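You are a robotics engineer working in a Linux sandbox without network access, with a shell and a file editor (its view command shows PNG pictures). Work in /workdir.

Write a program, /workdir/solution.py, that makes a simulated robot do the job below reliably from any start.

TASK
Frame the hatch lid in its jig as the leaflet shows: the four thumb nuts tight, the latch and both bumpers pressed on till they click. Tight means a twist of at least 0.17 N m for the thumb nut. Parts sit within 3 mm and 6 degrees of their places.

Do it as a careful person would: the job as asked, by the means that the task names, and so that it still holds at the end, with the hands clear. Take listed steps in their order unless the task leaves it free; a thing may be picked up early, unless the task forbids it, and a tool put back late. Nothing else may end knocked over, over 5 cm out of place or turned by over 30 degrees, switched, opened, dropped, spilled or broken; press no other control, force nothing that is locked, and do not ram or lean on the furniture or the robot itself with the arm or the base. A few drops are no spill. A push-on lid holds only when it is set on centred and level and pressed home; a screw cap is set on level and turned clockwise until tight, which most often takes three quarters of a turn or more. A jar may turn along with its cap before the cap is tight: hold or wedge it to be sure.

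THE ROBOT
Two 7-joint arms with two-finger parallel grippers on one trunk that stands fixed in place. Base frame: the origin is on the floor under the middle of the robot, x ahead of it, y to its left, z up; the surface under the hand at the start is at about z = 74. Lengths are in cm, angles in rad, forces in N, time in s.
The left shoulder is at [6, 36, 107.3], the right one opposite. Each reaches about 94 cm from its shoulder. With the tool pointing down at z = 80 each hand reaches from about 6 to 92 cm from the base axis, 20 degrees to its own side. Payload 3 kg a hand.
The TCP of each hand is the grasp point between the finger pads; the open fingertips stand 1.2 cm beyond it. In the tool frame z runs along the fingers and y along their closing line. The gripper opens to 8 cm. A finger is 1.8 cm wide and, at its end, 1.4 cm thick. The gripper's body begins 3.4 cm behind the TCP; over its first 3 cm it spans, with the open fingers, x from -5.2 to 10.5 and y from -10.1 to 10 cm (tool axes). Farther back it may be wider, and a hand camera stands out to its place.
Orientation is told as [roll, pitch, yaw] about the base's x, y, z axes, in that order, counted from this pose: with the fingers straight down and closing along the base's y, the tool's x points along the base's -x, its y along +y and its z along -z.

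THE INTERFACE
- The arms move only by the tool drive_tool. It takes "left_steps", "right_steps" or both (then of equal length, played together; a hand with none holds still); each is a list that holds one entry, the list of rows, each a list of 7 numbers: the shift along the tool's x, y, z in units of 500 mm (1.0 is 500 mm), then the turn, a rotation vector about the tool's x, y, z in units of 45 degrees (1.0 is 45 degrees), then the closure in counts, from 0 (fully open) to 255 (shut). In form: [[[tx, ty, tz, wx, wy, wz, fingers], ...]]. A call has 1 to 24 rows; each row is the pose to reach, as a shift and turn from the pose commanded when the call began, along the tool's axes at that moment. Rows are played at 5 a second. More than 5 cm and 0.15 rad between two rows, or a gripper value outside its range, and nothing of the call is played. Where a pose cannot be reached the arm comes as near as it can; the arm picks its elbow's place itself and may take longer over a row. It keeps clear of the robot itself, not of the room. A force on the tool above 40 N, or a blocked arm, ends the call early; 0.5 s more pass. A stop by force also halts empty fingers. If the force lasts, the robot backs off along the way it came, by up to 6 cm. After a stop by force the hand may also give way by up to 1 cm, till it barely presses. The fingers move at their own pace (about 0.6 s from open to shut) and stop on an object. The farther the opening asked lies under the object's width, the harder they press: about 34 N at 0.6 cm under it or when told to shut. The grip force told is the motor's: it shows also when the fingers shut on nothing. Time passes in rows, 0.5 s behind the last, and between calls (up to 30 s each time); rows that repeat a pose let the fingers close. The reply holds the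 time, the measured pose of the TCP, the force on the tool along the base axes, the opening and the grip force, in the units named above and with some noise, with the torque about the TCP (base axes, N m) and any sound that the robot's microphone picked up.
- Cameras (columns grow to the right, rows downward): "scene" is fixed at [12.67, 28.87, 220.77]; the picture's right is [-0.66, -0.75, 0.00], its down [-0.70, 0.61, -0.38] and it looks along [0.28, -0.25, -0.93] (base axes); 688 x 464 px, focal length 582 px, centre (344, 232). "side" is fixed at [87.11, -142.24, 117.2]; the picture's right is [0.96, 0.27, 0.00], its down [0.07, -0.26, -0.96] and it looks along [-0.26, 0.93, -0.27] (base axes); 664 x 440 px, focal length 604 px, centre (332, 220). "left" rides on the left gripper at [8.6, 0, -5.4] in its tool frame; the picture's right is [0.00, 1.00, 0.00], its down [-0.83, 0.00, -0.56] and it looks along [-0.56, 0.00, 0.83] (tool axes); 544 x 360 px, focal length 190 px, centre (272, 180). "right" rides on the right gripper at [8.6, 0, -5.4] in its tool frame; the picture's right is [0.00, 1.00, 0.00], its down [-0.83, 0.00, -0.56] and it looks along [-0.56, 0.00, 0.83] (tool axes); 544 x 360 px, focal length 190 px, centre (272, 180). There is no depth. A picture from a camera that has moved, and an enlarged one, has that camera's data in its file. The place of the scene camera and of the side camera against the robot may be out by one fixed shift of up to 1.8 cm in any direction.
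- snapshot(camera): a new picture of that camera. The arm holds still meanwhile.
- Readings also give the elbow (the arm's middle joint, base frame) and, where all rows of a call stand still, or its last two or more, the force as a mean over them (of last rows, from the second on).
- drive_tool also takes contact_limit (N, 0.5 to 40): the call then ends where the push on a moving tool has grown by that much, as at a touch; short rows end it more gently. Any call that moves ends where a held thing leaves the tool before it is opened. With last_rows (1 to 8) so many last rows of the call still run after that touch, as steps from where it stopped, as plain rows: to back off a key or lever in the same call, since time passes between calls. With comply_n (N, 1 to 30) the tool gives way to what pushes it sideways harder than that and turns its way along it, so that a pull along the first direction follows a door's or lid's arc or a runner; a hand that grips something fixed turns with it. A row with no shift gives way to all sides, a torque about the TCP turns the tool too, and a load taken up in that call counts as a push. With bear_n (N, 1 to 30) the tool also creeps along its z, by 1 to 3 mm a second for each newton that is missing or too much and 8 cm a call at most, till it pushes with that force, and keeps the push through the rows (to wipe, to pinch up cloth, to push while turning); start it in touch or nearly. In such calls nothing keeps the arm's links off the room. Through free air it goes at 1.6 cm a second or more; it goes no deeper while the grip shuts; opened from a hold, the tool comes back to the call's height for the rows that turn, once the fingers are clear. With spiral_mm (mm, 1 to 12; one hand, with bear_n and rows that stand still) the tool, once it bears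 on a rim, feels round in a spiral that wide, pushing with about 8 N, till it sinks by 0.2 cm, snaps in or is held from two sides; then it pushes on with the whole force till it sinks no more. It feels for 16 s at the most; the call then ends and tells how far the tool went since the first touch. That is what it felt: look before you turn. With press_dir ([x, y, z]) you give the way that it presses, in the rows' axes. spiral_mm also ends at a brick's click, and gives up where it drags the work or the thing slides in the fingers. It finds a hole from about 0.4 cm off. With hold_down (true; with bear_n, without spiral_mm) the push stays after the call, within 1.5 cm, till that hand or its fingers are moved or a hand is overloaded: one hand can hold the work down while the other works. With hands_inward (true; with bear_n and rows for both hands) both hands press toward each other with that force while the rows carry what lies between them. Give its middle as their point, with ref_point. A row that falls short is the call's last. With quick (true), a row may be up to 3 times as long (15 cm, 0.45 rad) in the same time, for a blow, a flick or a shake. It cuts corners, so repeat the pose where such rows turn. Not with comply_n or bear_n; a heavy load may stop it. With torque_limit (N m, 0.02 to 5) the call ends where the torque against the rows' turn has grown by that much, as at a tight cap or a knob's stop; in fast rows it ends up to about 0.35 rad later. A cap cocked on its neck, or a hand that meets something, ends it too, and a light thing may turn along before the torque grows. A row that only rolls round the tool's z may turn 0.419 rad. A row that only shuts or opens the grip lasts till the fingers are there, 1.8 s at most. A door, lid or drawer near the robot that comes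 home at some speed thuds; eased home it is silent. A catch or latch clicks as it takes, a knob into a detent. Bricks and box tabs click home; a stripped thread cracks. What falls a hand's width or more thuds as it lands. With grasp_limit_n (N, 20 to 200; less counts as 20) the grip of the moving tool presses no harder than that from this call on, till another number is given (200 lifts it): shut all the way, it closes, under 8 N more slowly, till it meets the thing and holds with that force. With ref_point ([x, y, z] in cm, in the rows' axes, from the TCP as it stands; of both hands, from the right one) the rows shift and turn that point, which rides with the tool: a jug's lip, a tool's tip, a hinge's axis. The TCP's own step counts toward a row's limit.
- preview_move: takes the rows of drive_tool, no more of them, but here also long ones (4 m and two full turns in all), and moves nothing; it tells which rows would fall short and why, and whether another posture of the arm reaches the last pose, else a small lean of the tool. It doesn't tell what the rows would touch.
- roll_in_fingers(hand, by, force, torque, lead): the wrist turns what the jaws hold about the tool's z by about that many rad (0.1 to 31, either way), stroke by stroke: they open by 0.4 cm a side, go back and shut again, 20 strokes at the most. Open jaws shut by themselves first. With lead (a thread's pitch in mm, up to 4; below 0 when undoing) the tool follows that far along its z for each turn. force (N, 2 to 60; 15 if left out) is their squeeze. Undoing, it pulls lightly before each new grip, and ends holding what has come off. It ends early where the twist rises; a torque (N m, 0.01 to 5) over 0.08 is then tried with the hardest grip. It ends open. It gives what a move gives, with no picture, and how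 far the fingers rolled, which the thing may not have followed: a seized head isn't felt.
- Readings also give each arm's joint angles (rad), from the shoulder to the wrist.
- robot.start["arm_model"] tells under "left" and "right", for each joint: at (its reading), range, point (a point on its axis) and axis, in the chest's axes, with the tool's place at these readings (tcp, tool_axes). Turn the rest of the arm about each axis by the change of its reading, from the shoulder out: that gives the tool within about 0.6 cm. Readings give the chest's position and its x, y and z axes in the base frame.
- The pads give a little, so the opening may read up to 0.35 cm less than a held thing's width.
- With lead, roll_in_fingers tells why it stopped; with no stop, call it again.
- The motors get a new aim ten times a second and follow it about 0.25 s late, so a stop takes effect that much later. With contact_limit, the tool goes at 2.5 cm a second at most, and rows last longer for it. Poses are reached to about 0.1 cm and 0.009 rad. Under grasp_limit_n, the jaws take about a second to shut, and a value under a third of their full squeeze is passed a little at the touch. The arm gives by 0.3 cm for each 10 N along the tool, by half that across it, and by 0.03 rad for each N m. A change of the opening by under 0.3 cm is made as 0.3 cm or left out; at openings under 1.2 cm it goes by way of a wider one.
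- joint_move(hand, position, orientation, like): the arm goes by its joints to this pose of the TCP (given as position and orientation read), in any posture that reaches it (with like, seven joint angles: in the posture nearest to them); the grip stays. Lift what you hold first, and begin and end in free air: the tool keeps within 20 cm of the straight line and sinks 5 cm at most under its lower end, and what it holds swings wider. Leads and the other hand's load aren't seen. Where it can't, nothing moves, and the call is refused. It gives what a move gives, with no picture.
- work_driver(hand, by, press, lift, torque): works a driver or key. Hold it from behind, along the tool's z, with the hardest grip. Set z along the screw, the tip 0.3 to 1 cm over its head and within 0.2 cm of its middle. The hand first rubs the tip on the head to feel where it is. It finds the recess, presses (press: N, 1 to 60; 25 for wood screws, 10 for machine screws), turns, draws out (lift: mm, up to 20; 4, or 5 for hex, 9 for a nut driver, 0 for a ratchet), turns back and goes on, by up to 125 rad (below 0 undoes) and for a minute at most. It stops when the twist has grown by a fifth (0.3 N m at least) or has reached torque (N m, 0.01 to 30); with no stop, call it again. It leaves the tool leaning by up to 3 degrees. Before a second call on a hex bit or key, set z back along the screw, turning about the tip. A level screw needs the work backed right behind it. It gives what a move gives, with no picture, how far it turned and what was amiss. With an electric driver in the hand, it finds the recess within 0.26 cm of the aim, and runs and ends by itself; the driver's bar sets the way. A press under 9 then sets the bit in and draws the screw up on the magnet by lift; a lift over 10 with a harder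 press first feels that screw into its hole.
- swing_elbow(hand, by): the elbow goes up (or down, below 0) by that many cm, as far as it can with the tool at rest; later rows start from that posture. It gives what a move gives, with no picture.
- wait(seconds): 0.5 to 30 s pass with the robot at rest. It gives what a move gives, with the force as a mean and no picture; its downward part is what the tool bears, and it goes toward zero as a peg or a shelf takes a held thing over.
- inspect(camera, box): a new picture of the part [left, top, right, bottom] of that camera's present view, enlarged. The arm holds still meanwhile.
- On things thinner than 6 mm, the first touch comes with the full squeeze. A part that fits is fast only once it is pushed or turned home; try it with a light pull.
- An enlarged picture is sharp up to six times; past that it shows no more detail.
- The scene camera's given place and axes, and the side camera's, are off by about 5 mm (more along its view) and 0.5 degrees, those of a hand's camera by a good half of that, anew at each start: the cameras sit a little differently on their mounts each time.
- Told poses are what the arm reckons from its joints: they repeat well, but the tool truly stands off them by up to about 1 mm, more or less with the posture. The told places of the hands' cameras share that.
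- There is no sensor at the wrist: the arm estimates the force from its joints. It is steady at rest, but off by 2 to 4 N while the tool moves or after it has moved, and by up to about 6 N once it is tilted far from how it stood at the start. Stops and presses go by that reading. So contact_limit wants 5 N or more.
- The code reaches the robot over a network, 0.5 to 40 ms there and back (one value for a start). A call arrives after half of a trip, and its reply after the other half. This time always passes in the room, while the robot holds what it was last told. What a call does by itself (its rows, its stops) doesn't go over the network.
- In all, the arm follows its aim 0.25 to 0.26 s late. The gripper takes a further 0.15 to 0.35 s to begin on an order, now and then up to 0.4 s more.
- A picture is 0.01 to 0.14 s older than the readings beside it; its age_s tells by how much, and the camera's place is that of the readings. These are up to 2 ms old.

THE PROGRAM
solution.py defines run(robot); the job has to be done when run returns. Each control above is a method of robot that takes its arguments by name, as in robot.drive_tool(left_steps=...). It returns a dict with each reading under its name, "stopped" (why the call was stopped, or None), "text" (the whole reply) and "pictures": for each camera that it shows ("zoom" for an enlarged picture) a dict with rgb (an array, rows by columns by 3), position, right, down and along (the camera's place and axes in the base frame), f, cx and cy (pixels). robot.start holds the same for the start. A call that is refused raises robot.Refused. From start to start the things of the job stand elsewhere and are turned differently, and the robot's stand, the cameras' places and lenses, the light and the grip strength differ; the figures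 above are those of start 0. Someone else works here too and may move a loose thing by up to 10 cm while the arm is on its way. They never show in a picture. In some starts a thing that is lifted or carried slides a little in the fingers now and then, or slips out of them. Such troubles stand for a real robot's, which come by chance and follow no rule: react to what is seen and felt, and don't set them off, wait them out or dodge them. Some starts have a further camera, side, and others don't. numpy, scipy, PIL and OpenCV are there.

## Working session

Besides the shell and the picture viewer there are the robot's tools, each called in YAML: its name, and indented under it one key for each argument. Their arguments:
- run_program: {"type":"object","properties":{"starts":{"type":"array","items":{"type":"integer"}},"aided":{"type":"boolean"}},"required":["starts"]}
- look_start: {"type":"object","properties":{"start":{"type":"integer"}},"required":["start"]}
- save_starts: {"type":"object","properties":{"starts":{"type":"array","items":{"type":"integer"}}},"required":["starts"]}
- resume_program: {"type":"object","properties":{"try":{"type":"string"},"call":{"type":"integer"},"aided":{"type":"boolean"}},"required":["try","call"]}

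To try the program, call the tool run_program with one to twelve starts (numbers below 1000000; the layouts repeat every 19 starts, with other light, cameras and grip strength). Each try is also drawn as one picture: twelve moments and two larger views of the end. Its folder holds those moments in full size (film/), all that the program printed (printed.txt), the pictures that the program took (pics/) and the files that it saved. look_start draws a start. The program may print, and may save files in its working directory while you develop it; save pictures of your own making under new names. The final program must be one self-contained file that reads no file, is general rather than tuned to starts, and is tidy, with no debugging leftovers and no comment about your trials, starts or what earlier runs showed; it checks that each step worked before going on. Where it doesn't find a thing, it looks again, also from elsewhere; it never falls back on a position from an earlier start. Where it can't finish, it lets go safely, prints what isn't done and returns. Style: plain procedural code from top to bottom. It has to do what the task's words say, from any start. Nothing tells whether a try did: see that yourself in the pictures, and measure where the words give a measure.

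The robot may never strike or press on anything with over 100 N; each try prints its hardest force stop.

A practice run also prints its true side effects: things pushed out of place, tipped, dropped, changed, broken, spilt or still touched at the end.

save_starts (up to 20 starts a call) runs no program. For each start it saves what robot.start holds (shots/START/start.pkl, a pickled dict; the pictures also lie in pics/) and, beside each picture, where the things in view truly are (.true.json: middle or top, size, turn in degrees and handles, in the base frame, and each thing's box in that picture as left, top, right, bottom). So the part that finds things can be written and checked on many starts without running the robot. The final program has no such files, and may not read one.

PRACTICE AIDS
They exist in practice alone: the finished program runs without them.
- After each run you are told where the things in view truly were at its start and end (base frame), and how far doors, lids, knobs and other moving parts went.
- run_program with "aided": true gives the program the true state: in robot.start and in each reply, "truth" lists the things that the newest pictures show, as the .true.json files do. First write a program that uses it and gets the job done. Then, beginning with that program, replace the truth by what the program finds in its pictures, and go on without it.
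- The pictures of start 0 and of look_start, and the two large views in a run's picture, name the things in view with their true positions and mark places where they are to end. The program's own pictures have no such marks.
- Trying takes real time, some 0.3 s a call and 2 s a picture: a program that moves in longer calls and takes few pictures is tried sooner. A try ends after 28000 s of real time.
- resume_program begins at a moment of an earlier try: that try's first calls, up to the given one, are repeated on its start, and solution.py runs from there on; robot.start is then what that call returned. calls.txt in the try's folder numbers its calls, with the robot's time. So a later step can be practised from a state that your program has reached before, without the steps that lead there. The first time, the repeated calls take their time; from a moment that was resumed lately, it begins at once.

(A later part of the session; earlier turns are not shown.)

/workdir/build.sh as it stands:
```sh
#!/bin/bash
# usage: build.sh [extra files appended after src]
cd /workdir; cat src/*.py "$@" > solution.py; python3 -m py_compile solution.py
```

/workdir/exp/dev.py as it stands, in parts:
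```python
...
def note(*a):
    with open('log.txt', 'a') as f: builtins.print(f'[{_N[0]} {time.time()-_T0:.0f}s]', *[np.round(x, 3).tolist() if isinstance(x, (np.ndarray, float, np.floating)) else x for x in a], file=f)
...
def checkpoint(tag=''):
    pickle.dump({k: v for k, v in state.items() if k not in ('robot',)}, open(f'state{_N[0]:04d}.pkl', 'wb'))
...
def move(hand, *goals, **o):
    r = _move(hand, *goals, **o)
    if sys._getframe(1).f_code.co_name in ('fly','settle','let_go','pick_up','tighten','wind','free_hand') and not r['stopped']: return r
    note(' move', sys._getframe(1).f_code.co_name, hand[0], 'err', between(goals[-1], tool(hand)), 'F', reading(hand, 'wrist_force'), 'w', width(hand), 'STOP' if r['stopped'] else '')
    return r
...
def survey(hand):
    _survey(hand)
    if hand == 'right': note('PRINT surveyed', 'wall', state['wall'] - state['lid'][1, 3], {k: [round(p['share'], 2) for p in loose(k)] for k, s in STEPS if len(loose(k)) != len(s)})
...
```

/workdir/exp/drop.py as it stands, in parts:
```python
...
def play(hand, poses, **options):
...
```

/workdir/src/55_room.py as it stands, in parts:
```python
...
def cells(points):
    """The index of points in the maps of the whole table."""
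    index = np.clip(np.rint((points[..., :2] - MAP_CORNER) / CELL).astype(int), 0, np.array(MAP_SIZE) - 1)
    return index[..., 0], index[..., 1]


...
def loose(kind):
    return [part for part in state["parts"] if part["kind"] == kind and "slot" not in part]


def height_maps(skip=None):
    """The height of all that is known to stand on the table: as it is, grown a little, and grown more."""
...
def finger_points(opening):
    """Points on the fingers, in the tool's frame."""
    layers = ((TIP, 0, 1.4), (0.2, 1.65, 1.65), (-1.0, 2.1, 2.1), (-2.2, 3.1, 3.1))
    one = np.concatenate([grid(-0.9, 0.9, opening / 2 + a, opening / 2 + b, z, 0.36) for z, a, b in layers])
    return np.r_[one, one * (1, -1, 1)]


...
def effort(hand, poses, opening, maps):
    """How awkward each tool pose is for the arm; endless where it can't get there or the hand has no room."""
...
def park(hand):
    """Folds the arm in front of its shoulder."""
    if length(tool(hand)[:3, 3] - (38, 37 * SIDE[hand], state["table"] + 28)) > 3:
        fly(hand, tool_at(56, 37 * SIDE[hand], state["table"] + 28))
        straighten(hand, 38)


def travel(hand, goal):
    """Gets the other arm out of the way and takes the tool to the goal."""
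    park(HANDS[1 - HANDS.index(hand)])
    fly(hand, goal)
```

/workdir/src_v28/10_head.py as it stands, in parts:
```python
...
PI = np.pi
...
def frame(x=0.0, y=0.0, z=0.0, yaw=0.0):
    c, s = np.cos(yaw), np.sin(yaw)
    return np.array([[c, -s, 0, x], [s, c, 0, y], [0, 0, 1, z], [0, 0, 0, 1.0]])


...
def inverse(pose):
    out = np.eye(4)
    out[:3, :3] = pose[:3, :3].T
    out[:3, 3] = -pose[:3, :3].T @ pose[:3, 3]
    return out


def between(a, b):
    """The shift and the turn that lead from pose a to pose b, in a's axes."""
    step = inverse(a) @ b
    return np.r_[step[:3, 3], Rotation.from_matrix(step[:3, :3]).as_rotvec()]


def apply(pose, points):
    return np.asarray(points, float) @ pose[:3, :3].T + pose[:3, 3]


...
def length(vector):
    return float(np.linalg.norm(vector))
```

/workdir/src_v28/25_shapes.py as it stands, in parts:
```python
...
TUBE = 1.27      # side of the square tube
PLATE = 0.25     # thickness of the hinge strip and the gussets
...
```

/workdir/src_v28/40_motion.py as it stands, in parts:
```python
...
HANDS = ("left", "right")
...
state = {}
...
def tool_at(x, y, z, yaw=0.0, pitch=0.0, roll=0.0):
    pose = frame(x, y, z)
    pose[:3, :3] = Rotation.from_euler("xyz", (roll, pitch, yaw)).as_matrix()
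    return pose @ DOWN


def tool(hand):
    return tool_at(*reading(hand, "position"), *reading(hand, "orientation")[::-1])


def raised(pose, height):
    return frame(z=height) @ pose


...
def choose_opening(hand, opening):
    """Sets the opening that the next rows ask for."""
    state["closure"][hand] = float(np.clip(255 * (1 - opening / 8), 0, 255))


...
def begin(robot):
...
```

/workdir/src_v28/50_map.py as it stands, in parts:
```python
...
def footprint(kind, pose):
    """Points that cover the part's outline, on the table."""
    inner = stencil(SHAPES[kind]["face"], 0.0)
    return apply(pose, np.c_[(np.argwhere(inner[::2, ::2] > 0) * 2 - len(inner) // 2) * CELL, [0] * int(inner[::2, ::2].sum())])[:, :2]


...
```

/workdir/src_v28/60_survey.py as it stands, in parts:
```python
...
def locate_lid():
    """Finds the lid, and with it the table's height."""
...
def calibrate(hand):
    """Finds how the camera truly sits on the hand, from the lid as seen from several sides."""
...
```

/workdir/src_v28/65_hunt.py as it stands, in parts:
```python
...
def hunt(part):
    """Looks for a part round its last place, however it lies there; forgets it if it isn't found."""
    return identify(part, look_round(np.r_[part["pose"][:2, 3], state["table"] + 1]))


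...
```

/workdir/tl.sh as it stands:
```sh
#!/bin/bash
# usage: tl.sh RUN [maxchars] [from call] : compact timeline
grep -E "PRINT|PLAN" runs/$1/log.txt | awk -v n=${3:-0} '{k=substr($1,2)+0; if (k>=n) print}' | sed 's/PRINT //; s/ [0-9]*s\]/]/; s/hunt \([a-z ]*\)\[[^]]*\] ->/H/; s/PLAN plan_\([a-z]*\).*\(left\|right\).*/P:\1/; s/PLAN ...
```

```bash
cd /workdir && cat src/50_map.py
```

```text
# ------------------------------------------------------------------ finding things on the table

CELL = 0.25      # side of a cell of the table maps
SYMMETRY = {"short tube": 2, "long tube": 2, "rib": 2, "nut": 0, "bumper": 0}    # like turns; 0: round


def hand_mask(view):
    """1 where the picture is free of the hand."""
    free = np.ones(view["rgb"].shape[:2], np.uint8)
    for shape, pose in view["hand"]:
        for corners in shape["corners"]:
            hull = cv2.convexHull(np.clip(project(view, apply(pose, corners))[0], -9000, 9000).astype(np.int32))
            cv2.fillConvexPoly(free, hull, 0)
    return cv2.erode(free, np.ones((5, 5)), borderValue=0)


def laid_flat(views, area, z, cell):
    """Lays views from one place on the level plane at z, over the area (x0, x1, y0, y1).

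    Gives for each cell its three tones and how much brighter it is than its surroundings, and whether it was seen.
    """
    x, y = np.meshgrid(np.arange(area[0], area[1], cell), np.arange(area[2], area[3], cell), indexing="ij")
    points = np.dstack([x, y, np.full(x.shape, z)])
    total, count = np.zeros(x.shape + (4,), np.float32), np.zeros(x.shape, np.float32)
    for view in views:
        pixel = (project(view, points)[0] - 0.5).astype(np.float32)
        seen = cv2.remap(hand_mask(view), pixel, None, cv2.INTER_NEAREST) > 0
        if seen.any():
            tone = cv2.remap(tones(view), pixel, None, cv2.INTER_LINEAR, borderMode=cv2.BORDER_REFLECT)
            usual = cv2.medianBlur((tone[..., 0] * 44).astype(np.uint8), 33) / 44
            total += seen[..., None] * np.dstack([tone, tone[..., 0] - usual])
            count += seen
    return total / np.maximum(count, 1)[..., None], count > 0


def table_map(views, area, z):
    """For each cell of the area: how wood-coloured it is, how much it stands out as a small thing, and whether it was seen."""
    tone, seen = laid_flat(views, area, z, CELL)
    warmth, glare = tone[..., 1].copy(), tone[..., 3]
    wood = cv2.morphologyEx(warmth, cv2.MORPH_CLOSE, cv2.getStructuringElement(cv2.MORPH_ELLIPSE, (25, 25)))
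    stands_out = np.clip((wood - warmth + 0.5 * np.maximum(glare - 0.1, 0) - 0.07) / 0.16, 0, 1) * seen
    return warmth, np.float32(stands_out), seen


def stencil(outline, yaw, margin=0.0, radius=0.0):
    """The turned outline, grown by margin, as a square picture round its origin that spans at least radius."""
    corners = np.array(outline) @ frame(yaw=yaw)[:2, :2].T
    half = int(max(np.linalg.norm(corners, axis=1).max() + 3.5, radius) / CELL)
    out = np.zeros((2 * half + 1,) * 2, np.uint8)
    cv2.fillPoly(out, [np.rint((corners[:, ::-1] / CELL + half) * 16).astype(np.int32)], 1, shift=4)
    return np.float32(ndimage.distance_transform_edt(out == 0) * CELL <= margin) if margin else np.float32(out)


def slide(layer, kernel):
    return cv2.filter2D(layer, -1, kernel, borderType=cv2.BORDER_CONSTANT)


def spots(stands_out, kind):
    """Cells and turns at which the kind's outline fits things that stand out, each with the area that it explains."""
    outline, turns = SHAPES[kind]["face"], SYMMETRY.get(kind, 1)
    size = np.ptp(outline, axis=0).max()
    yaws = np.arange(0, 2 * PI / turns, min(0.9 / size, 0.2)) if turns else [0.0]
    best, best_yaw = np.full(stands_out.shape, -1.0, np.float32), np.zeros(stands_out.shape)
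    for yaw in yaws:
        inner = stencil(outline, yaw)
        score = slide(stands_out, (inner - (stencil(outline, yaw, 1.2) - stencil(outline, yaw, 0.4))) / inner.sum())
        best, best_yaw = np.maximum(best, score), np.where(score > best, yaw, best_yaw)
    peaks = np.argwhere((best > 0.3) & (best == ndimage.maximum_filter(best, 9)))
    return [((best[i, j] - 0.3) * inner.sum(), i, j, best_yaw[i, j]) for i, j in peaks]


def footprint(kind, pose):
    """Points that cover the part's outline, on the table."""
    inner = stencil(SHAPES[kind]["face"], 0.0)
    return apply(pose, np.c_[(np.argwhere(inner[::2, ::2] > 0) * 2 - len(inner) // 2) * CELL, [0] * int(inner[::2, ::2].sum())])[:, :2]


def gap(a, b):
    """The least distance between two sets of points."""
    return float(np.linalg.norm(a[:, None] - b[None], axis=2).min())


def fit_flat(kind, pose, views, shapes=SHAPES):
    """Fits a part that lies flat near the pose, and tries it turned round where its outline leaves doubt."""
    turn = 0.9 / np.ptp(SHAPES[kind]["face"], axis=0).max() if SYMMETRY.get(kind, 1) else 0
    yaws = {"hinge": (0, PI), "latch": (0, PI / 2, PI, -PI / 2)}.get(kind, (0,))
    fits = [fit(shapes[kind], pose @ frame(yaw=yaw), views, (0.7, 0.7, 0, 0, 0, turn), (1, 1, 0.04, 0, 0, turn)) for yaw in yaws]
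    best, share, count = max(fits, key=lambda found: found[1])
    return raised(best, pose[2, 3] - best[2, 3]), share, count


def flat_guesses(views, area, kinds):
    """Kinds and poses that would explain what stands out from the table, each with the area explained, the best first."""
    table, eye = state["table"], views[0]["camera"][:3, 3]
    stands_out = table_map(views, area, table + 1.0)[1]
    guesses = []
    for kind in kinds:
        for explained, i, j, yaw in spots(stands_out, kind):
            seen = np.array([area[0] + i * CELL, area[2] + j * CELL]) - eye[:2]
            x, y = eye[:2] + seen * (eye[2] - table - SHAPES[kind]["face_z"]) / (eye[2] - table - 1.0)
            guesses.append((explained, kind, frame(x, y, table, yaw)))
    return sorted(guesses, key=lambda guess: -guess[0])


def find_parts(views, area):
    """The parts that lie on the table in the area, as seen in views from one place."""
    parts, sure = [], []
    for explained, kind, pose in flat_guesses(views, area, SHAPES):
        points = footprint(kind, pose)
        if any(explained < 0.6 * more and gap(points, other) < 0.3 for more, other in sure):
            continue
        pose, share, count = fit_flat(kind, pose, views)
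        if share > (0.34 if kind == "nut" else 0.45) and count > 30:
            parts.append(dict(kind=kind, pose=pose, share=share, merit=(share - 0.33) * explained ** 0.5))
            if share > 0.6:
                sure.append((explained, points))
    return distinct(parts)


def apart(part, others):
    points = footprint(part["kind"], part["pose"])
    return all(gap(points, footprint(other["kind"], other["pose"])) > 0.4 for other in others)


def distinct(parts):
    """Of parts that overlap, the best one."""
    kept = []
    for part in sorted(parts, key=lambda part: -part["merit"]):
        if apart(part, kept):
            kept.append(part)
    return kept


def find_lid(views, area):
    """The pose of the lid, a grey sheet amid the wood, and the share of its edges that were found."""
    warmth, _, seen = table_map(views, area, state["table"] + LID_TOP)
    warmth = np.float32(np.where(seen, warmth, np.median(warmth[seen])))
    best = (-1.0, None)
    for yaw in np.arange(-PI / 2, PI / 2, 0.06):
        inner = stencil(LID["face"], yaw)
        band = stencil(LID["face"], yaw, 2.5) - inner
        rim = inner - cv2.erode(inner, np.ones((17, 17)))
        score = slide(warmth, band / band.sum() - rim / rim.sum())
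        i, j = np.unravel_index(score.argmax(), score.shape)
        if score[i, j] > best[0]:
            best = (score[i, j], frame(area[0] + i * CELL, area[2] + j * CELL, state["table"] + LID_TOP, yaw))
    return fit(LID, best[1], views, (0.7, 0.7, 1.0, 0, 0, 0.04), (1, 1, 1, 0, 0, 0.1))[:2]


def find_leaflet(views, lid):
    """The pose of the leaflet, whose white foot stands on the wood behind the lid; None if it isn't seen."""
    area = (lid[0, 3] + 8, lid[0, 3] + 50, lid[1, 3] - 50, lid[1, 3] + 50)
    warmth, _, seen = table_map(views, area, state["table"])
    warmth = np.float32(np.where(seen, warmth - np.percentile(warmth[seen], 80), -0.1))
    best = (0.12, None)
    for yaw in np.arange(-0.7, 0.7, 0.025):
        sheet, front, back = (stencil(outline, yaw, radius=30) for outline in (
            rectangle(0.3, 3, -21, 21), rectangle(-2.5, 2, -25, 25), rectangle(-0.3, 3, -22.5, 22.5)))
        band = np.maximum(front - back, 0)
        score = slide(warmth, band / band.sum() - sheet / sheet.sum())
        i, j = np.unravel_index(score.argmax(), score.shape)
        if score[i, j] > best[0]:
            best = (score[i, j], frame(area[0] + i * CELL, area[2] + j * CELL, state["table"], yaw))
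    if best[1] is not None:
        return fit(LEAFLET, best[1], views, (0, 2, 0, 0, 0, 0), (0, 1, 0, 0, 0, 0))[0]
```

```bash
cd /workdir && ls exp; cat > exp/drag.py <<'E'


def drag_test(part, at, z, mode, yaw_turn=0.0):
    kind = part['kind']; without = height_maps(part); p = apply(part['pose'], (*at, z))
    best = None
    for hand in HANDS:
        for yaw in np.arange(16) * PI / 8:
            for lean in (0, 0.2, 0.45):
                t = tool_at(0, 0, 0, yaw, lean); tips = apply(t, finger_points(0)); low = tips[tips[:, 2] < tips[:, 2].min() + 0.02]
                t = frame(*(p - low.mean(0))) @ t
                for way in np.arange(8) * PI / 4:
                    d = frame(3 * np.cos(way), 3 * np.sin(way))
                    if without[2][cells(footprint(kind, d @ part['pose']))].max() > state['table'] + .1: continue
                    c = effort(hand, np.array([t, d @ t]), 0, without).max() + 5 * lean + 0.3 * length((d @ t)[:2, 3] - state['lid'][:2, 3])
                    if best is None or c < best[0]: best = (c, hand, t, d, lean)
    c, hand, t, d, lean = best
    if not np.isfinite(c): return note('PRINT no way', kind)
    choose_opening(hand, 0); travel(hand, raised(t, 2))
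    move(hand, raised(t, -0.25), pace=0.3, contact_limit=9)
    goal = d @ t @ frame(yaw=yaw_turn)
    if mode == 'bear':
        down = [float(s) for s in -tool(hand)[2, :3]]
        play(hand, [state['aim'][hand]] * 3, bear_n=8, press_dir=down)
        move(hand, raised(goal, tool(hand)[2, 3] - goal[2, 3]), pace=0.4, bear_n=8, press_dir=down)
    else:
        move(hand, raised(goal, -0.25), pace=0.4, contact_limit=20)
    move(hand, raised(tool(hand), 5), pace=1.5)
    old = part['pose']; exp = part['pose'] = goal @ inverse(t) @ old
    hunt(part)
    note('PRINT RESULT', kind, mode, lean, 'wanted', between(old, exp).round(2), 'got', between(old, part['pose']).round(2))

def run(robot):
    begin(robot); locate_lid()
    for hand in HANDS: calibrate(hand); survey(hand)
    checkpoint()
    for kind, at, z, turn in (('gusset', (1.4, 1.4), PLATE, 0), ('long tube', (0, 0), TUBE, 0.4), ('bumper', (0, 0), 1.44, 0), ('nut', (0, 0), 1.77, 0), ('bracket', (0.3, 0.3), TUBE, 0)):
        for mode in ('pos', 'bear'):
            try:
                part = max(loose(kind), key=lambda p: p['pose'][1, 3])
                drag_test(part, at, z, mode, turn)
            except Trouble as t: note('PRINT', t)
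    for hand in HANDS: park(hand)
E
./build.sh exp/dev.py exp/drag.py
```

```text
dev.py
drop.py
survey.py
t1.py
t2.py
t3.py
t4.py
t5.py
t6.py
```

run_program:
  starts: [73,86]

```text
start 73: the program ran to its end; ended at 580 s after 305 calls; force stops 3, the hardest at 46 N; side effects: none; picture: runs/031_start73/film.png
truly, at the start (base frame, cm): drilled corner bracket middle [71.1, 39.6, 74.6], turned -130.0 degrees; drilled corner bracket middle [61.9, 40.9, 74.6], turned 98.0 degrees; drilled corner bracket middle [91.7, 33.0, 74.6], turned 53.0 degrees; drilled corner bracket middle [66.1, 29.1, 74.6], turned -107.0 degrees; long frame tube middle [79.2, -12.9, 74.6], turned -176.0 degrees; short frame tube middle [62.1, 57.0, 74.6], turned 110.0 degrees; cross rib middle [58.4, -29.9, 74.6], turned 172.0 degrees; corner gusset middle [48.6, 40.1, 74.6], turned -71.0 degrees; long frame tube middle [72.5, -19.7, 74.6], turned -176.0 degrees; short frame tube middle [56.6, 30.2, 74.6], turned -98.0 degrees; cross rib middle [53.9, -44.1, 74.6], turned -174.0 degrees; corner gusset middle [74.8, 59.8, 74.6], turned 72.0 degrees; lid hinge middle [47.2, 15.4, 75.3], turned -70.0 degrees; slam latch middle [84.1, -35.3, 75.4], turned -111.0 degrees; thumb nut middle [54.7, -17.0, 74.9], turned 60.0 degrees; thumb nut middle [61.3, -37.0, 74.9], turned 155.0 degrees
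truly, at the end (base frame, cm): drilled corner bracket middle [73.0, 34.7, 74.6], turned -130.0 degrees; drilled corner bracket middle [61.9, 40.9, 74.6], turned 98.0 degrees; drilled corner bracket middle [91.7, 33.0, 74.6], turned 53.0 degrees; drilled corner bracket middle [66.1, 29.1, 74.6], turned -107.0 degrees; long frame tube middle [72.8, -12.2, 74.6], turned 173.0 degrees; short frame tube middle [62.1, 57.0, 74.6], turned 110.0 degrees; cross rib middle [58.4, -29.9, 74.6], turned 172.0 degrees; corner gusset middle [48.6, 40.1, 74.6], turned -71.0 degrees; long frame tube middle [72.5, -19.7, 74.6], turned -176.0 degrees; short frame tube middle [56.6, 30.2, 74.6], turned -98.0 degrees; cross rib middle [53.9, -44.1, 74.6], turned -174.0 degrees; corner gusset middle [74.9, 54.3, 74.6], turned 72.0 degrees; lid hinge middle [47.2, 15.4, 75.3], turned -70.0 degrees; slam latch middle [84.1, -35.3, 75.4], turned -111.0 degrees; thumb nut middle [54.7, -17.0, 74.9], turned 60.0 degrees; thumb nut middle [61.3, -37.0, 74.9], turned 155.0 degrees

start 86: the program ran to its end; ended at 564 s after 297 calls; force stops 1, the hardest at 40 N; side effects: none; picture: runs/031_start86/film.png
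truly, at the start (base frame, cm): drilled corner bracket middle [56.1, 40.3, 74.6], turned 174.0 degrees; drilled corner bracket middle [83.7, 9.2, 74.6], turned -149.0 degrees; drilled corner bracket middle [54.6, 19.8, 74.6], turned -14.0 degrees; drilled corner bracket middle [69.6, 17.9, 74.6], turned -10.0 degrees; long frame tube middle [76.7, -27.1, 74.6], turned -154.0 degrees; short frame tube middle [54.5, 29.8, 74.6], turned 35.0 degrees; cross rib middle [68.1, -37.0, 74.6], turned 9.0 degrees; corner gusset middle [64.7, 35.7, 74.6], turned 2.0 degrees; long frame tube middle [83.9, -48.9, 74.6], turned 56.0 degrees; short frame tube middle [79.6, 20.1, 74.6], turned 93.0 degrees; cross rib middle [50.1, -46.1, 74.6], turned -93.0 degrees; corner gusset middle [76.8, 38.7, 74.6], turned 134.0 degrees; lid hinge middle [48.0, -16.3, 75.3], turned 72.0 degrees; slam latch middle [82.8, -35.8, 75.4], turned 140.0 degrees; thumb nut middle [80.3, -10.5, 74.9], turned -80.0 degrees; thumb nut middle [58.4, -46.7, 74.9], turned 177.0 degrees
truly, at the end (base frame, cm): drilled corner bracket middle [53.2, 37.3, 74.6], turned 176.0 degrees; drilled corner bracket middle [83.7, 9.2, 74.6], turned -149.0 degrees; drilled corner bracket middle [54.6, 19.8, 74.6], turned -14.0 degrees; drilled corner bracket middle [69.6, 17.9, 74.6], turned -10.0 degrees; long frame tube middle [71.4, -24.5, 74.6], turned -168.0 degrees; short frame tube middle [54.5, 29.8, 74.6], turned 35.0 degrees; cross rib middle [68.1, -37.0, 74.6], turned 9.0 degrees; corner gusset middle [64.7, 35.7, 74.6], turned 2.0 degrees; long frame tube middle [83.9, -48.9, 74.6], turned 56.0 degrees; short frame tube middle [79.6, 20.1, 74.6], turned 93.0 degrees; cross rib middle [50.1, -46.1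, 74.6], turned -93.0 degrees; corner gusset middle [76.8, 33.6, 74.6], turned 134.0 degrees; lid hinge middle [48.0, -16.3, 75.3], turned 72.0 degrees; slam latch middle [82.8, -35.8, 75.4], turned 140.0 degrees; thumb nut middle [79.2, -11.2, 74.9], turned -80.0 degrees; thumb nut middle [58.4, -46.7, 74.9], turned 177.0 degrees
```

```bash
cd /workdir && for d in runs/031*; do grep -E "RESULT|ELBOW|PRINT [nt]" $d/log.txt | grep -v hunt | cut -c1-170 | head -16; grep -E "CALL" $d/log.txt | grep -v "bear_n.*None"| cut -c1-220 | head -24; done
```

```text
[94 113s] ELBOW [35.1, 45.9, 118.4] [75.61, 58.18, 77.39]
[95 114s] ELBOW [35.49, 46.0, 117.22] [75.54, 58.36, 75.43]
[96 117s] ELBOW [35.5, 45.4, 117.9] [75.66, 55.64, 75.43]
[97 118s] ELBOW [34.39, 44.9, 120.78] [75.54, 55.39, 79.94]
[98 120s] ELBOW [29.42, 45.29, 128.11] [72.15, 52.53, 88.51]
[108 126s] ELBOW [33.11, 48.5, 120.59] [79.14, 53.6, 88.48]
[109 127s] ELBOW [33.4, 50.6, 117.39] [80.34, 55.69, 88.56]
[110 128s] ELBOW [34.09, 48.22, 118.7] [80.36, 55.66, 88.47]
[114 150s] PRINT RESULT gusset pos 0 wanted [-2.86, -0.92, 0.0, -0.0, 0.0, -0.0] got [-2.46, -0.87, -0.03, 0.0, 0.0, 0.01]
[130 179s] ELBOW [33.51, 46.5, 121.49] [78.7, 54.82, 88.45]
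[134 205s] PRINT RESULT gusset bear 0 wanted [-2.86, -0.9, 0.0, 0.0, 0.0, 0.0] got [-2.74, -0.83, 0.0, 0.0, 0.0, -0.0]
[158 264s] PRINT RESULT long tube pos 0 wanted [-2.99, 0.22, 0.0, -0.0, -0.0, -0.4] got [-3.16, 0.67, 0.0, 0.0, 0.0, 3.04]
[180 318s] PRINT RESULT long tube bear 0 wanted [3.0, 0.07, 0.0, 0.0, 0.0, -0.4] got [3.3, -0.23, 0.0, 0.0, 0.0, -0.1]
[199 360s] PRINT RESULT bumper pos 0 wanted [0.0, 3.0, 0.0, 0.0, 0.0, 0.0] got [0.09, 1.2, -0.03, 0.0, -0.0, -0.0]
[219 400s] PRINT RESULT bumper bear 0 wanted [-0.0, 3.0, 0.0, 0.0, 0.0, 0.0] got [0.11, 0.48, 0.0, 0.0, 0.0, 0.0]
[239 454s] PRINT RESULT nut pos 0 wanted [-2.12, 2.12, 0.0, 0.0, 0.0, 0.0] got [-2.04, 2.14, 0.0, 0.0, 0.0, -0.01]
[2 2s] CALL joint_move {'hand': 'right', 'position': [38, -37, 102.0], 'orientation': [0, 0, 0], 'like': [0, -0.5625, 0, 2.6, 0, 0.8, 0]} None {} t 3.3 [37.99, -37.01, 102.02] F [-0.3, -0.6, 0.8] w 7.99
[55 81s] CALL joint_move {'hand': 'left', 'position': [38, 37, 101.98455632627731], 'orientation': [0, 0, 0], 'like': [0, -0.5625, 0, 2.6, 0, 0.8, 0]} None {} t 77.2 [37.96, 37.04, 102.01] F [0.0, -1.3, 0.7] w 7.99
[93 111s] CALL joint_move {'hand': 'right', 'position': [38, -37, 101.95154961261646], 'orientation': [0, 0, 0], 'like': [0, -0.5625, 0, 2.6, 0, 0.8, 0]} None {} t 115.5 [37.99, -37.0, 101.89] F [-0.2, -0.7, -0.4] w 7.99
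[136 219s] CALL joint_move {'hand': 'left', 'position': [38, 37, 101.95154961261646], 'orientation': [0, 0, 0], 'like': [0, -0.5625, 0, 2.6, 0, 0.8, 0]} None {} t 212.6 [37.98, 37.05, 101.97] F [0.5, 0.1, 0.5] w 7.99
[182 331s] CALL drive_tool {'contact_limit': 9} row 9 (right hand): CONTACT {} t 317.3 [49.28, -13.42, 76.66] F [-0.5, -0.9, -0.4] w 0.0
[183 333s] CALL drive_tool {'contact_limit': 20} row 9 (right hand): the force on the tool passed its limit at 46 N (the readings are from after the stop) {} t 319.4 [49.25, -11.12, 76.7] F [-1.3, -0.1, 0.2] w 0.0
[201 370s] CALL drive_tool {'contact_limit': 9} row 9 (right hand): CONTACT {} t 352.3 [49.32, -12.23, 76.71] F [-1.9, -2.3, 2.6] w 0.0
[203 373s] CALL drive_tool {'bear_n': 8} row 5 (right hand): the force on the tool passed its limit at 46 N (the readings are from after the stop) {} t 354.8 [49.44, -11.35, 76.73] F [-0.9, -1.4, -0.4] w 0.0
[241 470s] CALL drive_tool {'contact_limit': 9} row 9 (right hand): the force on the tool passed its limit at 40 N (the readings are from after the stop) {} t 437.3 [50.47, -6.77, 77.02] F [-0.7, -2.4, -1.2] w 0.0
[262 533s] CALL joint_move {'hand': 'right', 'position': [38, -37, 101.95154961261646], 'orientation': [0, 0, 0], 'like': [0, -0.5625, 0, 2.6, 0, 0.8, 0]} None {} t 487.2 [38.02, -37.03, 101.91] F [-2.2, -0.4, -1.2] w 7.
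[305 636s] CALL joint_move {'hand': 'left', 'position': [38, 37, 101.95154961261646], 'orientation': [0, 0, 0], 'like': [0, -0.5625, 0, 2.6, 0, 0.8, 0]} None {} t 579.5 [37.97, 37.06, 101.94] F [2.1, 0.5, 1.1] w 7.99
[111 122s] PRINT RESULT gusset pos 0 wanted [-2.15, 2.09, 0.0, 0.0, 0.0, 0.0] got [-2.03, 1.85, -0.01, 0.0, 0.0, -0.01]
[131 173s] PRINT RESULT gusset bear 0 wanted [-2.16, 2.08, 0.0, 0.0, 0.0, 0.0] got [-1.67, 1.65, 0.0, 0.0, 0.0, -0.0]
[154 235s] PRINT RESULT long tube pos 0 wanted [-0.96, 2.84, -0.0, -0.0, -0.0, -0.4] got [-0.9, 3.03, -0.0, -0.0, 0.0, -0.22]
[176 292s] PRINT RESULT long tube bear 0 wanted [-2.91, 0.72, 0.0, 0.0, 0.0, -0.4] got [-2.95, 1.05, 0.0, 0.0, 0.0, -0.03]
[195 334s] PRINT RESULT bumper pos 0 wanted [0.0, 3.0, 0.0, 0.0, 0.0, 0.0] got [-0.01, 2.01, 0.0, 0.0, 0.0, 0.0]
[215 376s] PRINT RESULT bumper bear 0 wanted [0.0, 3.0, 0.0, 0.0, 0.0, 0.0] got [-0.02, 1.22, 0.0, 0.0, 0.0, 0.0]
[234 432s] PRINT RESULT nut pos 0 wanted [-2.12, 2.12, -0.0, 0.0, 0.0, 0.0] got [-1.24, 1.86, -0.01, -0.0, -0.0, -0.0]
[254 497s] PRINT RESULT nut bear 0 wanted [0.01, -3.0, 0.0, 0.0, 0.0, 0.0] got [0.17, -2.4, 0.0, 0.0, 0.0, -0.01]
[275 553s] PRINT RESULT bracket pos 0 wanted [-0.32, 2.98, 0.0, 0.0, 0.0, 0.0] got [-0.48, 2.74, -0.01, 0.0, -0.0, -0.01]
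[295 605s] PRINT RESULT bracket bear 0 wanted [2.98, 0.35, 0.0, 0.0, 0.0, 0.0] got [3.03, 0.31, 0.0, 0.0, 0.0, 0.05]
[2 2s] CALL joint_move {'hand': 'right', 'position': [38, -37, 102.0], 'orientation': [0, 0, 0], 'like': [0, -0.5625, 0, 2.6, 0, 0.8, 0]} None {} t 3.3 [37.98, -36.95, 101.99] F [1.7, -0.1, 0.7] w 8.0
[54 54s] CALL joint_move {'hand': 'left', 'position': [38, 37, 101.99258363212952], 'orientation': [0, 0, 0], 'like': [0, -0.5625, 0, 2.6, 0, 0.8, 0]} None {} t 58.8 [38.03, 36.98, 101.96] F [3.5, -0.8, 3.2] w 8.0
[92 86s] CALL joint_move {'hand': 'right', 'position': [38, -37, 101.97833318090836], 'orientation': [0, 0, 0], 'like': [0, -0.5625, 0, 2.6, 0, 0.8, 0]} None {} t 96.9 [38.03, -37.04, 101.99] F [0.5, -1.2, 1.2] w 8.0
[133 187s] CALL joint_move {'hand': 'left', 'position': [38, 37, 101.97833318090836], 'orientation': [0, 0, 0], 'like': [0, -0.5625, 0, 2.6, 0, 0.8, 0]} None {} t 189.7 [37.98, 37.0, 101.96] F [2.5, -1.2, 2.7] w 7.98
[178 304s] CALL drive_tool {'contact_limit': 9} row 9 (right hand): CONTACT {} t 296.1 [75.56, -43.35, 76.75] F [0.1, -1.0, 2.0] w 0.0
[199 347s] CALL drive_tool {'bear_n': 8} row 7 (right hand): the force on the tool passed its limit at 40 N (the readings are from after the stop) {} t 335.5 [75.53, -39.75, 76.73] F [-0.9, -2.1, 1.5] w 1.01
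[256 513s] CALL joint_move {'hand': 'right', 'position': [38, -37, 101.97833318090836], 'orientation': [0, 0, 0], 'like': [0, -0.5625, 0, 2.6, 0, 0.8, 0]} None {} t 471.3 [37.96, -37.01, 101.94] F [1.6, -1.1, 0.1] w 8.0
[277 568s] CALL drive_tool {'contact_limit': 9} row 9 (left hand): CONTACT {} t 520.8 [58.59, 39.21, 76.53] F [1.0, 0.3, 2.7] w 0.0
[297 618s] CALL joint_move {'hand': 'left', 'position': [38, 37, 101.97833318090836], 'orientation': [0, 0, 0], 'like': [0, -0.5625, 0, 2.6, 0, 0.8, 0]} None {} t 564.3 [38.04, 37.04, 101.95] F [2.7, 0.6, 4.2] w 7.92
```

```bash
cd /workdir; grep -c plan_rake runs/02[29]*/log.txt | grep -v ":0"; ./tl.sh 030_start75 900 1010; grep see_loose runs/030_start75/log.txt | tail -5 | cut -c1-150; cat src/30_fit.py
```

```text
runs/022_start59/log.txt:1
runs/022_start62/log.txt:1
runs/029_start105/log.txt:1
runs/029_start92/log.txt:3
runs/029_start99/log.txt:12
[1014] H [59.38, -12.44, 76.34, -0.01, 0.01, -0.0] 0.74|[1014] C[0.0, 0.0, 1.55, 3.14, 0.0, -0.79] to [52.2, -5.0, -1.2] True|[1024] DROP bumper|[1041] H [55.43, -8.0, 75.04, 0.0, 0.01, -0.0] 0.7|[1041] C[-0.09, -0.09, 1.66, -3.14, 0.14, -2.36] to [52.2, -5.0, -0.4] True|[1043] the bumper is not where it was|[1060] H [55.42, -8.0, 75.03, 0.01, 0.01, 0.0] 0.71|[1060] C[-0.09, -0.09, 1.66, -3.14, 0.14, -2.36] to [52.2, -5.0, -0.4] True|[1062] the bumper is not where it was|[1080] H [55.44, -8.0, 75.05, 0.01, 0.0, -0.01] 0.69|[1080] C[-0.09, -0.09, 1.66, -3.14, 0.14, -2.36] to [52.2, -5.0, -0.4] True|[1082] the bumper is not where it was|[1100] H [55.44, -8.02, 75.04, -0.0, 0.01, 0.0] 0.7|[1100] C[-0.09, -0.09, 1.66, -3.14, 0.14, -2.36] to [52.2, -5.0, -0.4] True|[1102] the bumper is not where it was|[1120] H [55.43, -8.0, 75.06, 0.0, 0.01, -0.02] 0.69|[1120] C[-0.09, -0.09, 1.66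, -3.14, 0.

[1082 1735s] fit f1082_3071_see_loose d [0.028, 0.016, 0.002, 0.0, -0.0, 0.0] q 0.27 82 1
[1102 1777s] fit f1102_3273_see_loose d [0.057, 0.067, -0.001, -0.0, 0.0, 0.0] q 0.28 82 1
[1122 1814s] fit f1122_3469_see_loose d [0.061, 0.058, -0.0, -0.0, 0.0, 0.0] q 0.27 82 1
[1141 1855s] fit f1141_3581_see_loose d [0.03, 0.037, -0.001, 0.0, 0.0, 0.0] q 0.29 82 1
[1160 1893s] fit f1160_3786_see_loose d [0.028, 0.099, -0.006, -0.0, -0.0, 0.0] q 0.44 82 1

# ------------------------------------------------------------------ fitting a model to pictures

def project(view, points):
    """Pixels and depths of points in a view."""
    local = apply(inverse(view["camera"]), points)
    depth = np.maximum(local[..., 2], 0.1)
    return view["centre"] + view["f"] * local[..., :2] / depth[..., None], depth


def outline_points(shape, eye):
    """The shape's edge points and directions, with the flanks of its posts as seen from eye."""
    points, along = [shape["points"]], [shape["along"]]
    for x, y, z0, z1, r0, r1 in shape["posts"]:
        slope = (r1 - r0) / (z1 - z0)
        lean = (r0 + slope * (eye[2] - z0)) / max(np.hypot(eye[0] - x, eye[1] - y), 0.01)
        count = int(np.clip((z1 - z0) / 0.12, 2, 12))
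        share = (np.arange(count) + 0.5)[:, None] / count
        for side in (-1, 1) if abs(lean) < 0.95 else ():
            turn = np.arctan2(eye[1] - y, eye[0] - x) + side * np.arccos(lean)
            a = np.array([x + r0 * np.cos(turn), y + r0 * np.sin(turn), z0])
            b = np.array([x + r1 * np.cos(turn), y + r1 * np.sin(turn), z1])
            points.append(a + share * (b - a))
            along.append(np.tile((b - a) / length(b - a), (count, 1)))
    return np.concatenate(points), np.concatenate(along)


def hidden(points, eye, things, inset=0.012):
    """Which points lie behind a solid of things, a list of (shape, pose), as seen from eye."""
    out = np.zeros(len(points), bool)
    for shape, pose in things:
        back = inverse(pose)
        start, end = apply(back, points), apply(back, eye)
        for planes in shape["solids"]:
            a = start @ planes[:, :3].T + planes[:, 3] + inset
            b = planes[:, :3] @ end + planes[:, 3] + inset
            cross = a / np.where(np.abs(a - b) < 1e-9, 1e-9, a - b)
            enter = np.where(a > 0, np.where(b > 0, 2.0, cross), 0.0).max(1)
            leave = np.where((a <= 0) & (b > 0), cross, 1.0).min(1)
            out |= enter < leave
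    return out


def tones(view):
    """Log brightness and two colour ratios of the picture, lightly smoothed."""
    if "tones" not in view:
        r, g, b = cv2.split(np.log(cv2.GaussianBlur(view["rgb"].astype(np.float32), (0, 0), 0.8) + 12))
        view["tones"] = cv2.merge([(r + g + b) / 3, 0.9 * (r - b), 0.9 * (g - (r + b) / 2)])
    return view["tones"]


def find_edges(view, shape, pose, reach, things):
    """Looks across each visible edge point for steps in the picture, up to reach cm either way."""
    eye = view["camera"][:3, 3]
    own, along = outline_points(shape, apply(inverse(pose), eye))
    points = apply(pose, own)
    pixel, depth = project(view, points)
    tangent = project(view, apply(pose, own + 0.01 * along))[0] - pixel
    scale = view["f"] / depth
    stretch = np.linalg.norm(tangent, axis=1) + 1e-9
    height, width = view["rgb"].shape[:2]
    keep = np.flatnonzero((pixel > 4).all(1) & (pixel < (width - 4, height - 4)).all(1) & (stretch > 0.002 * scale))
    keep = keep[~hidden(points[keep], eye, [(shape, pose)] + list(things) + view["hand"])]
    if len(keep) < 4:
        return None
    own, points, pixel, scale = own[keep], points[keep], pixel[keep], scale[keep]
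    tangent = tangent[keep] / stretch[keep, None]
    normal = np.c_[-tangent[:, 1], tangent[:, 0]]
    span = int(np.clip(reach * np.median(scale), 5, 70)) + 2
    across = np.arange(-span, span + 1)
    strips = []
    for aside in (-1.5, 0.0, 1.5):
        at = (pixel[:, None] + across[:, None] * normal[:, None] + aside * tangent[:, None] - 0.5).astype(np.float32)
        strips.append(cv2.remap(tones(view), at, None, cv2.INTER_LINEAR, borderMode=cv2.BORDER_REPLICATE))
    mean = sum(strips) / 3
    step = np.linalg.norm(mean[:, 2:] - mean[:, :-2], axis=2) / 2
    askew = np.linalg.norm(strips[2] - strips[0], axis=2)[:, 1:-1] / 3
    before, here, after = step[:, :-2], step[:, 1:-1], step[:, 2:]
    clean = np.maximum(here - askew[:, 1:-1], 0) * ((here >= before) & (here > after))
    offset = across[2:-2] + np.clip(0.5 * (before - after) / np.minimum(before - 2 * here + after, -1e-9), -0.5, 0.5)
    local = apply(inverse(view["camera"]), points)
    gain = scale[:, None] * np.c_[normal, -(normal * local[:, :2]).sum(1) / local[:, 2]]
    gain_own = gain @ view["camera"][:3, :3].T @ pose[:3, :3]
    return dict(strength=clean ** 2 / (clean ** 2 + 0.018 ** 2), offset=offset, scale=scale, pixel=pixel,
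                slopes=np.c_[gain_own, np.cross(own, gain_own)])


def best_guess(edges, guesses, blur):
    """The row of guesses (pose steps) that lays most edge points on steps in the pictures."""
    score = np.zeros(len(guesses))
    for found in edges:
        sigma = max(1.0, blur * np.median(found["scale"]))
        size = found["strength"].shape[1]
        near = np.exp(-0.5 * (np.arange(-int(2.5 * sigma), int(2.5 * sigma) + 1) / sigma) ** 2)
        likely = np.exp(ndimage.grey_dilation(np.log(found["strength"] + 1e-3), structure=np.log(near)[None]))
        likely = np.pad(likely, ((0, 0), (1, 1)))
        rows = np.arange(0, len(likely), 1 + len(likely) // 400)
        column = np.rint(guesses @ found["slopes"][rows].T + size // 2 + 1).astype(int)
        score += likely[rows, np.clip(column, 0, size + 1)].sum(1) * len(likely) / len(rows)
    return guesses[np.argmax(score)]


def match(found, step, blur):
    """For each edge point, the likeliest step in the picture: its offset, its weight and the tolerance."""
    sigma = np.hypot(0.7, blur * found["scale"])
    miss = found["offset"] - (found["slopes"] @ step)[:, None]
    likely = found["strength"] * np.exp(-0.5 * (miss / sigma[:, None]) ** 2)
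    pick = np.arange(len(likely)), likely.argmax(1)
    return found["offset"][pick], likely[pick], sigma


def fit(shape, pose, views, search, free, things=()):
    """Fits a shape to the views; gives its pose, the share of its edges that were found, and their number.

    search: how far the pose may be out along its six ways; free: how far each may give in the fine fit.
    """
    radius = np.linalg.norm(shape["points"], axis=1).mean()
    lever = np.array([1, 1, 1, radius, radius, radius])
    wide, give, total = np.array(search, float) * lever, np.maximum(free, 1e-7), np.zeros(6)
    for stage in range(3):
        reach = max(length(wide), 0.15) * 1.1 if stage == 0 else 0.15
        edges = [found for view in views for found in [find_edges(view, shape, pose, reach, things)] if found]
        if not edges:
            return pose, 0.0, 0
        step, blur = np.zeros(6), 0.04
        if stage == 0 and wide.any():
            blur = max(0.04, (np.prod(2 * wide[wide > 0]) / 3000) ** (1 / np.count_nonzero(wide)) * 0.7)
            ticks = [np.linspace(-w, w, 2 * int(np.ceil(0.7 * w / blur)) + 1) for w in wide]
            step = best_guess(edges, np.array(list(itertools.product(*ticks))) / lever, blur)
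            total -= step
        for blur in np.geomspace(blur, 0.015, 5):
            normal, target = np.diag(give ** -2.0), -total / give ** 2
            for found in edges:
                offset, weight, sigma = match(found, step, blur)
                weighted = found["slopes"].T * (weight / sigma ** 2 / 4)
                normal, target = normal + weighted @ found["slopes"], target + weighted @ offset
            step = np.linalg.solve(normal, target)
        total += step
        pose = pose @ nudge(step)
    weights = np.concatenate([match(found, step, 0.025)[1] for found in edges])
    return pose, float(weights.mean()), len(weights)
```

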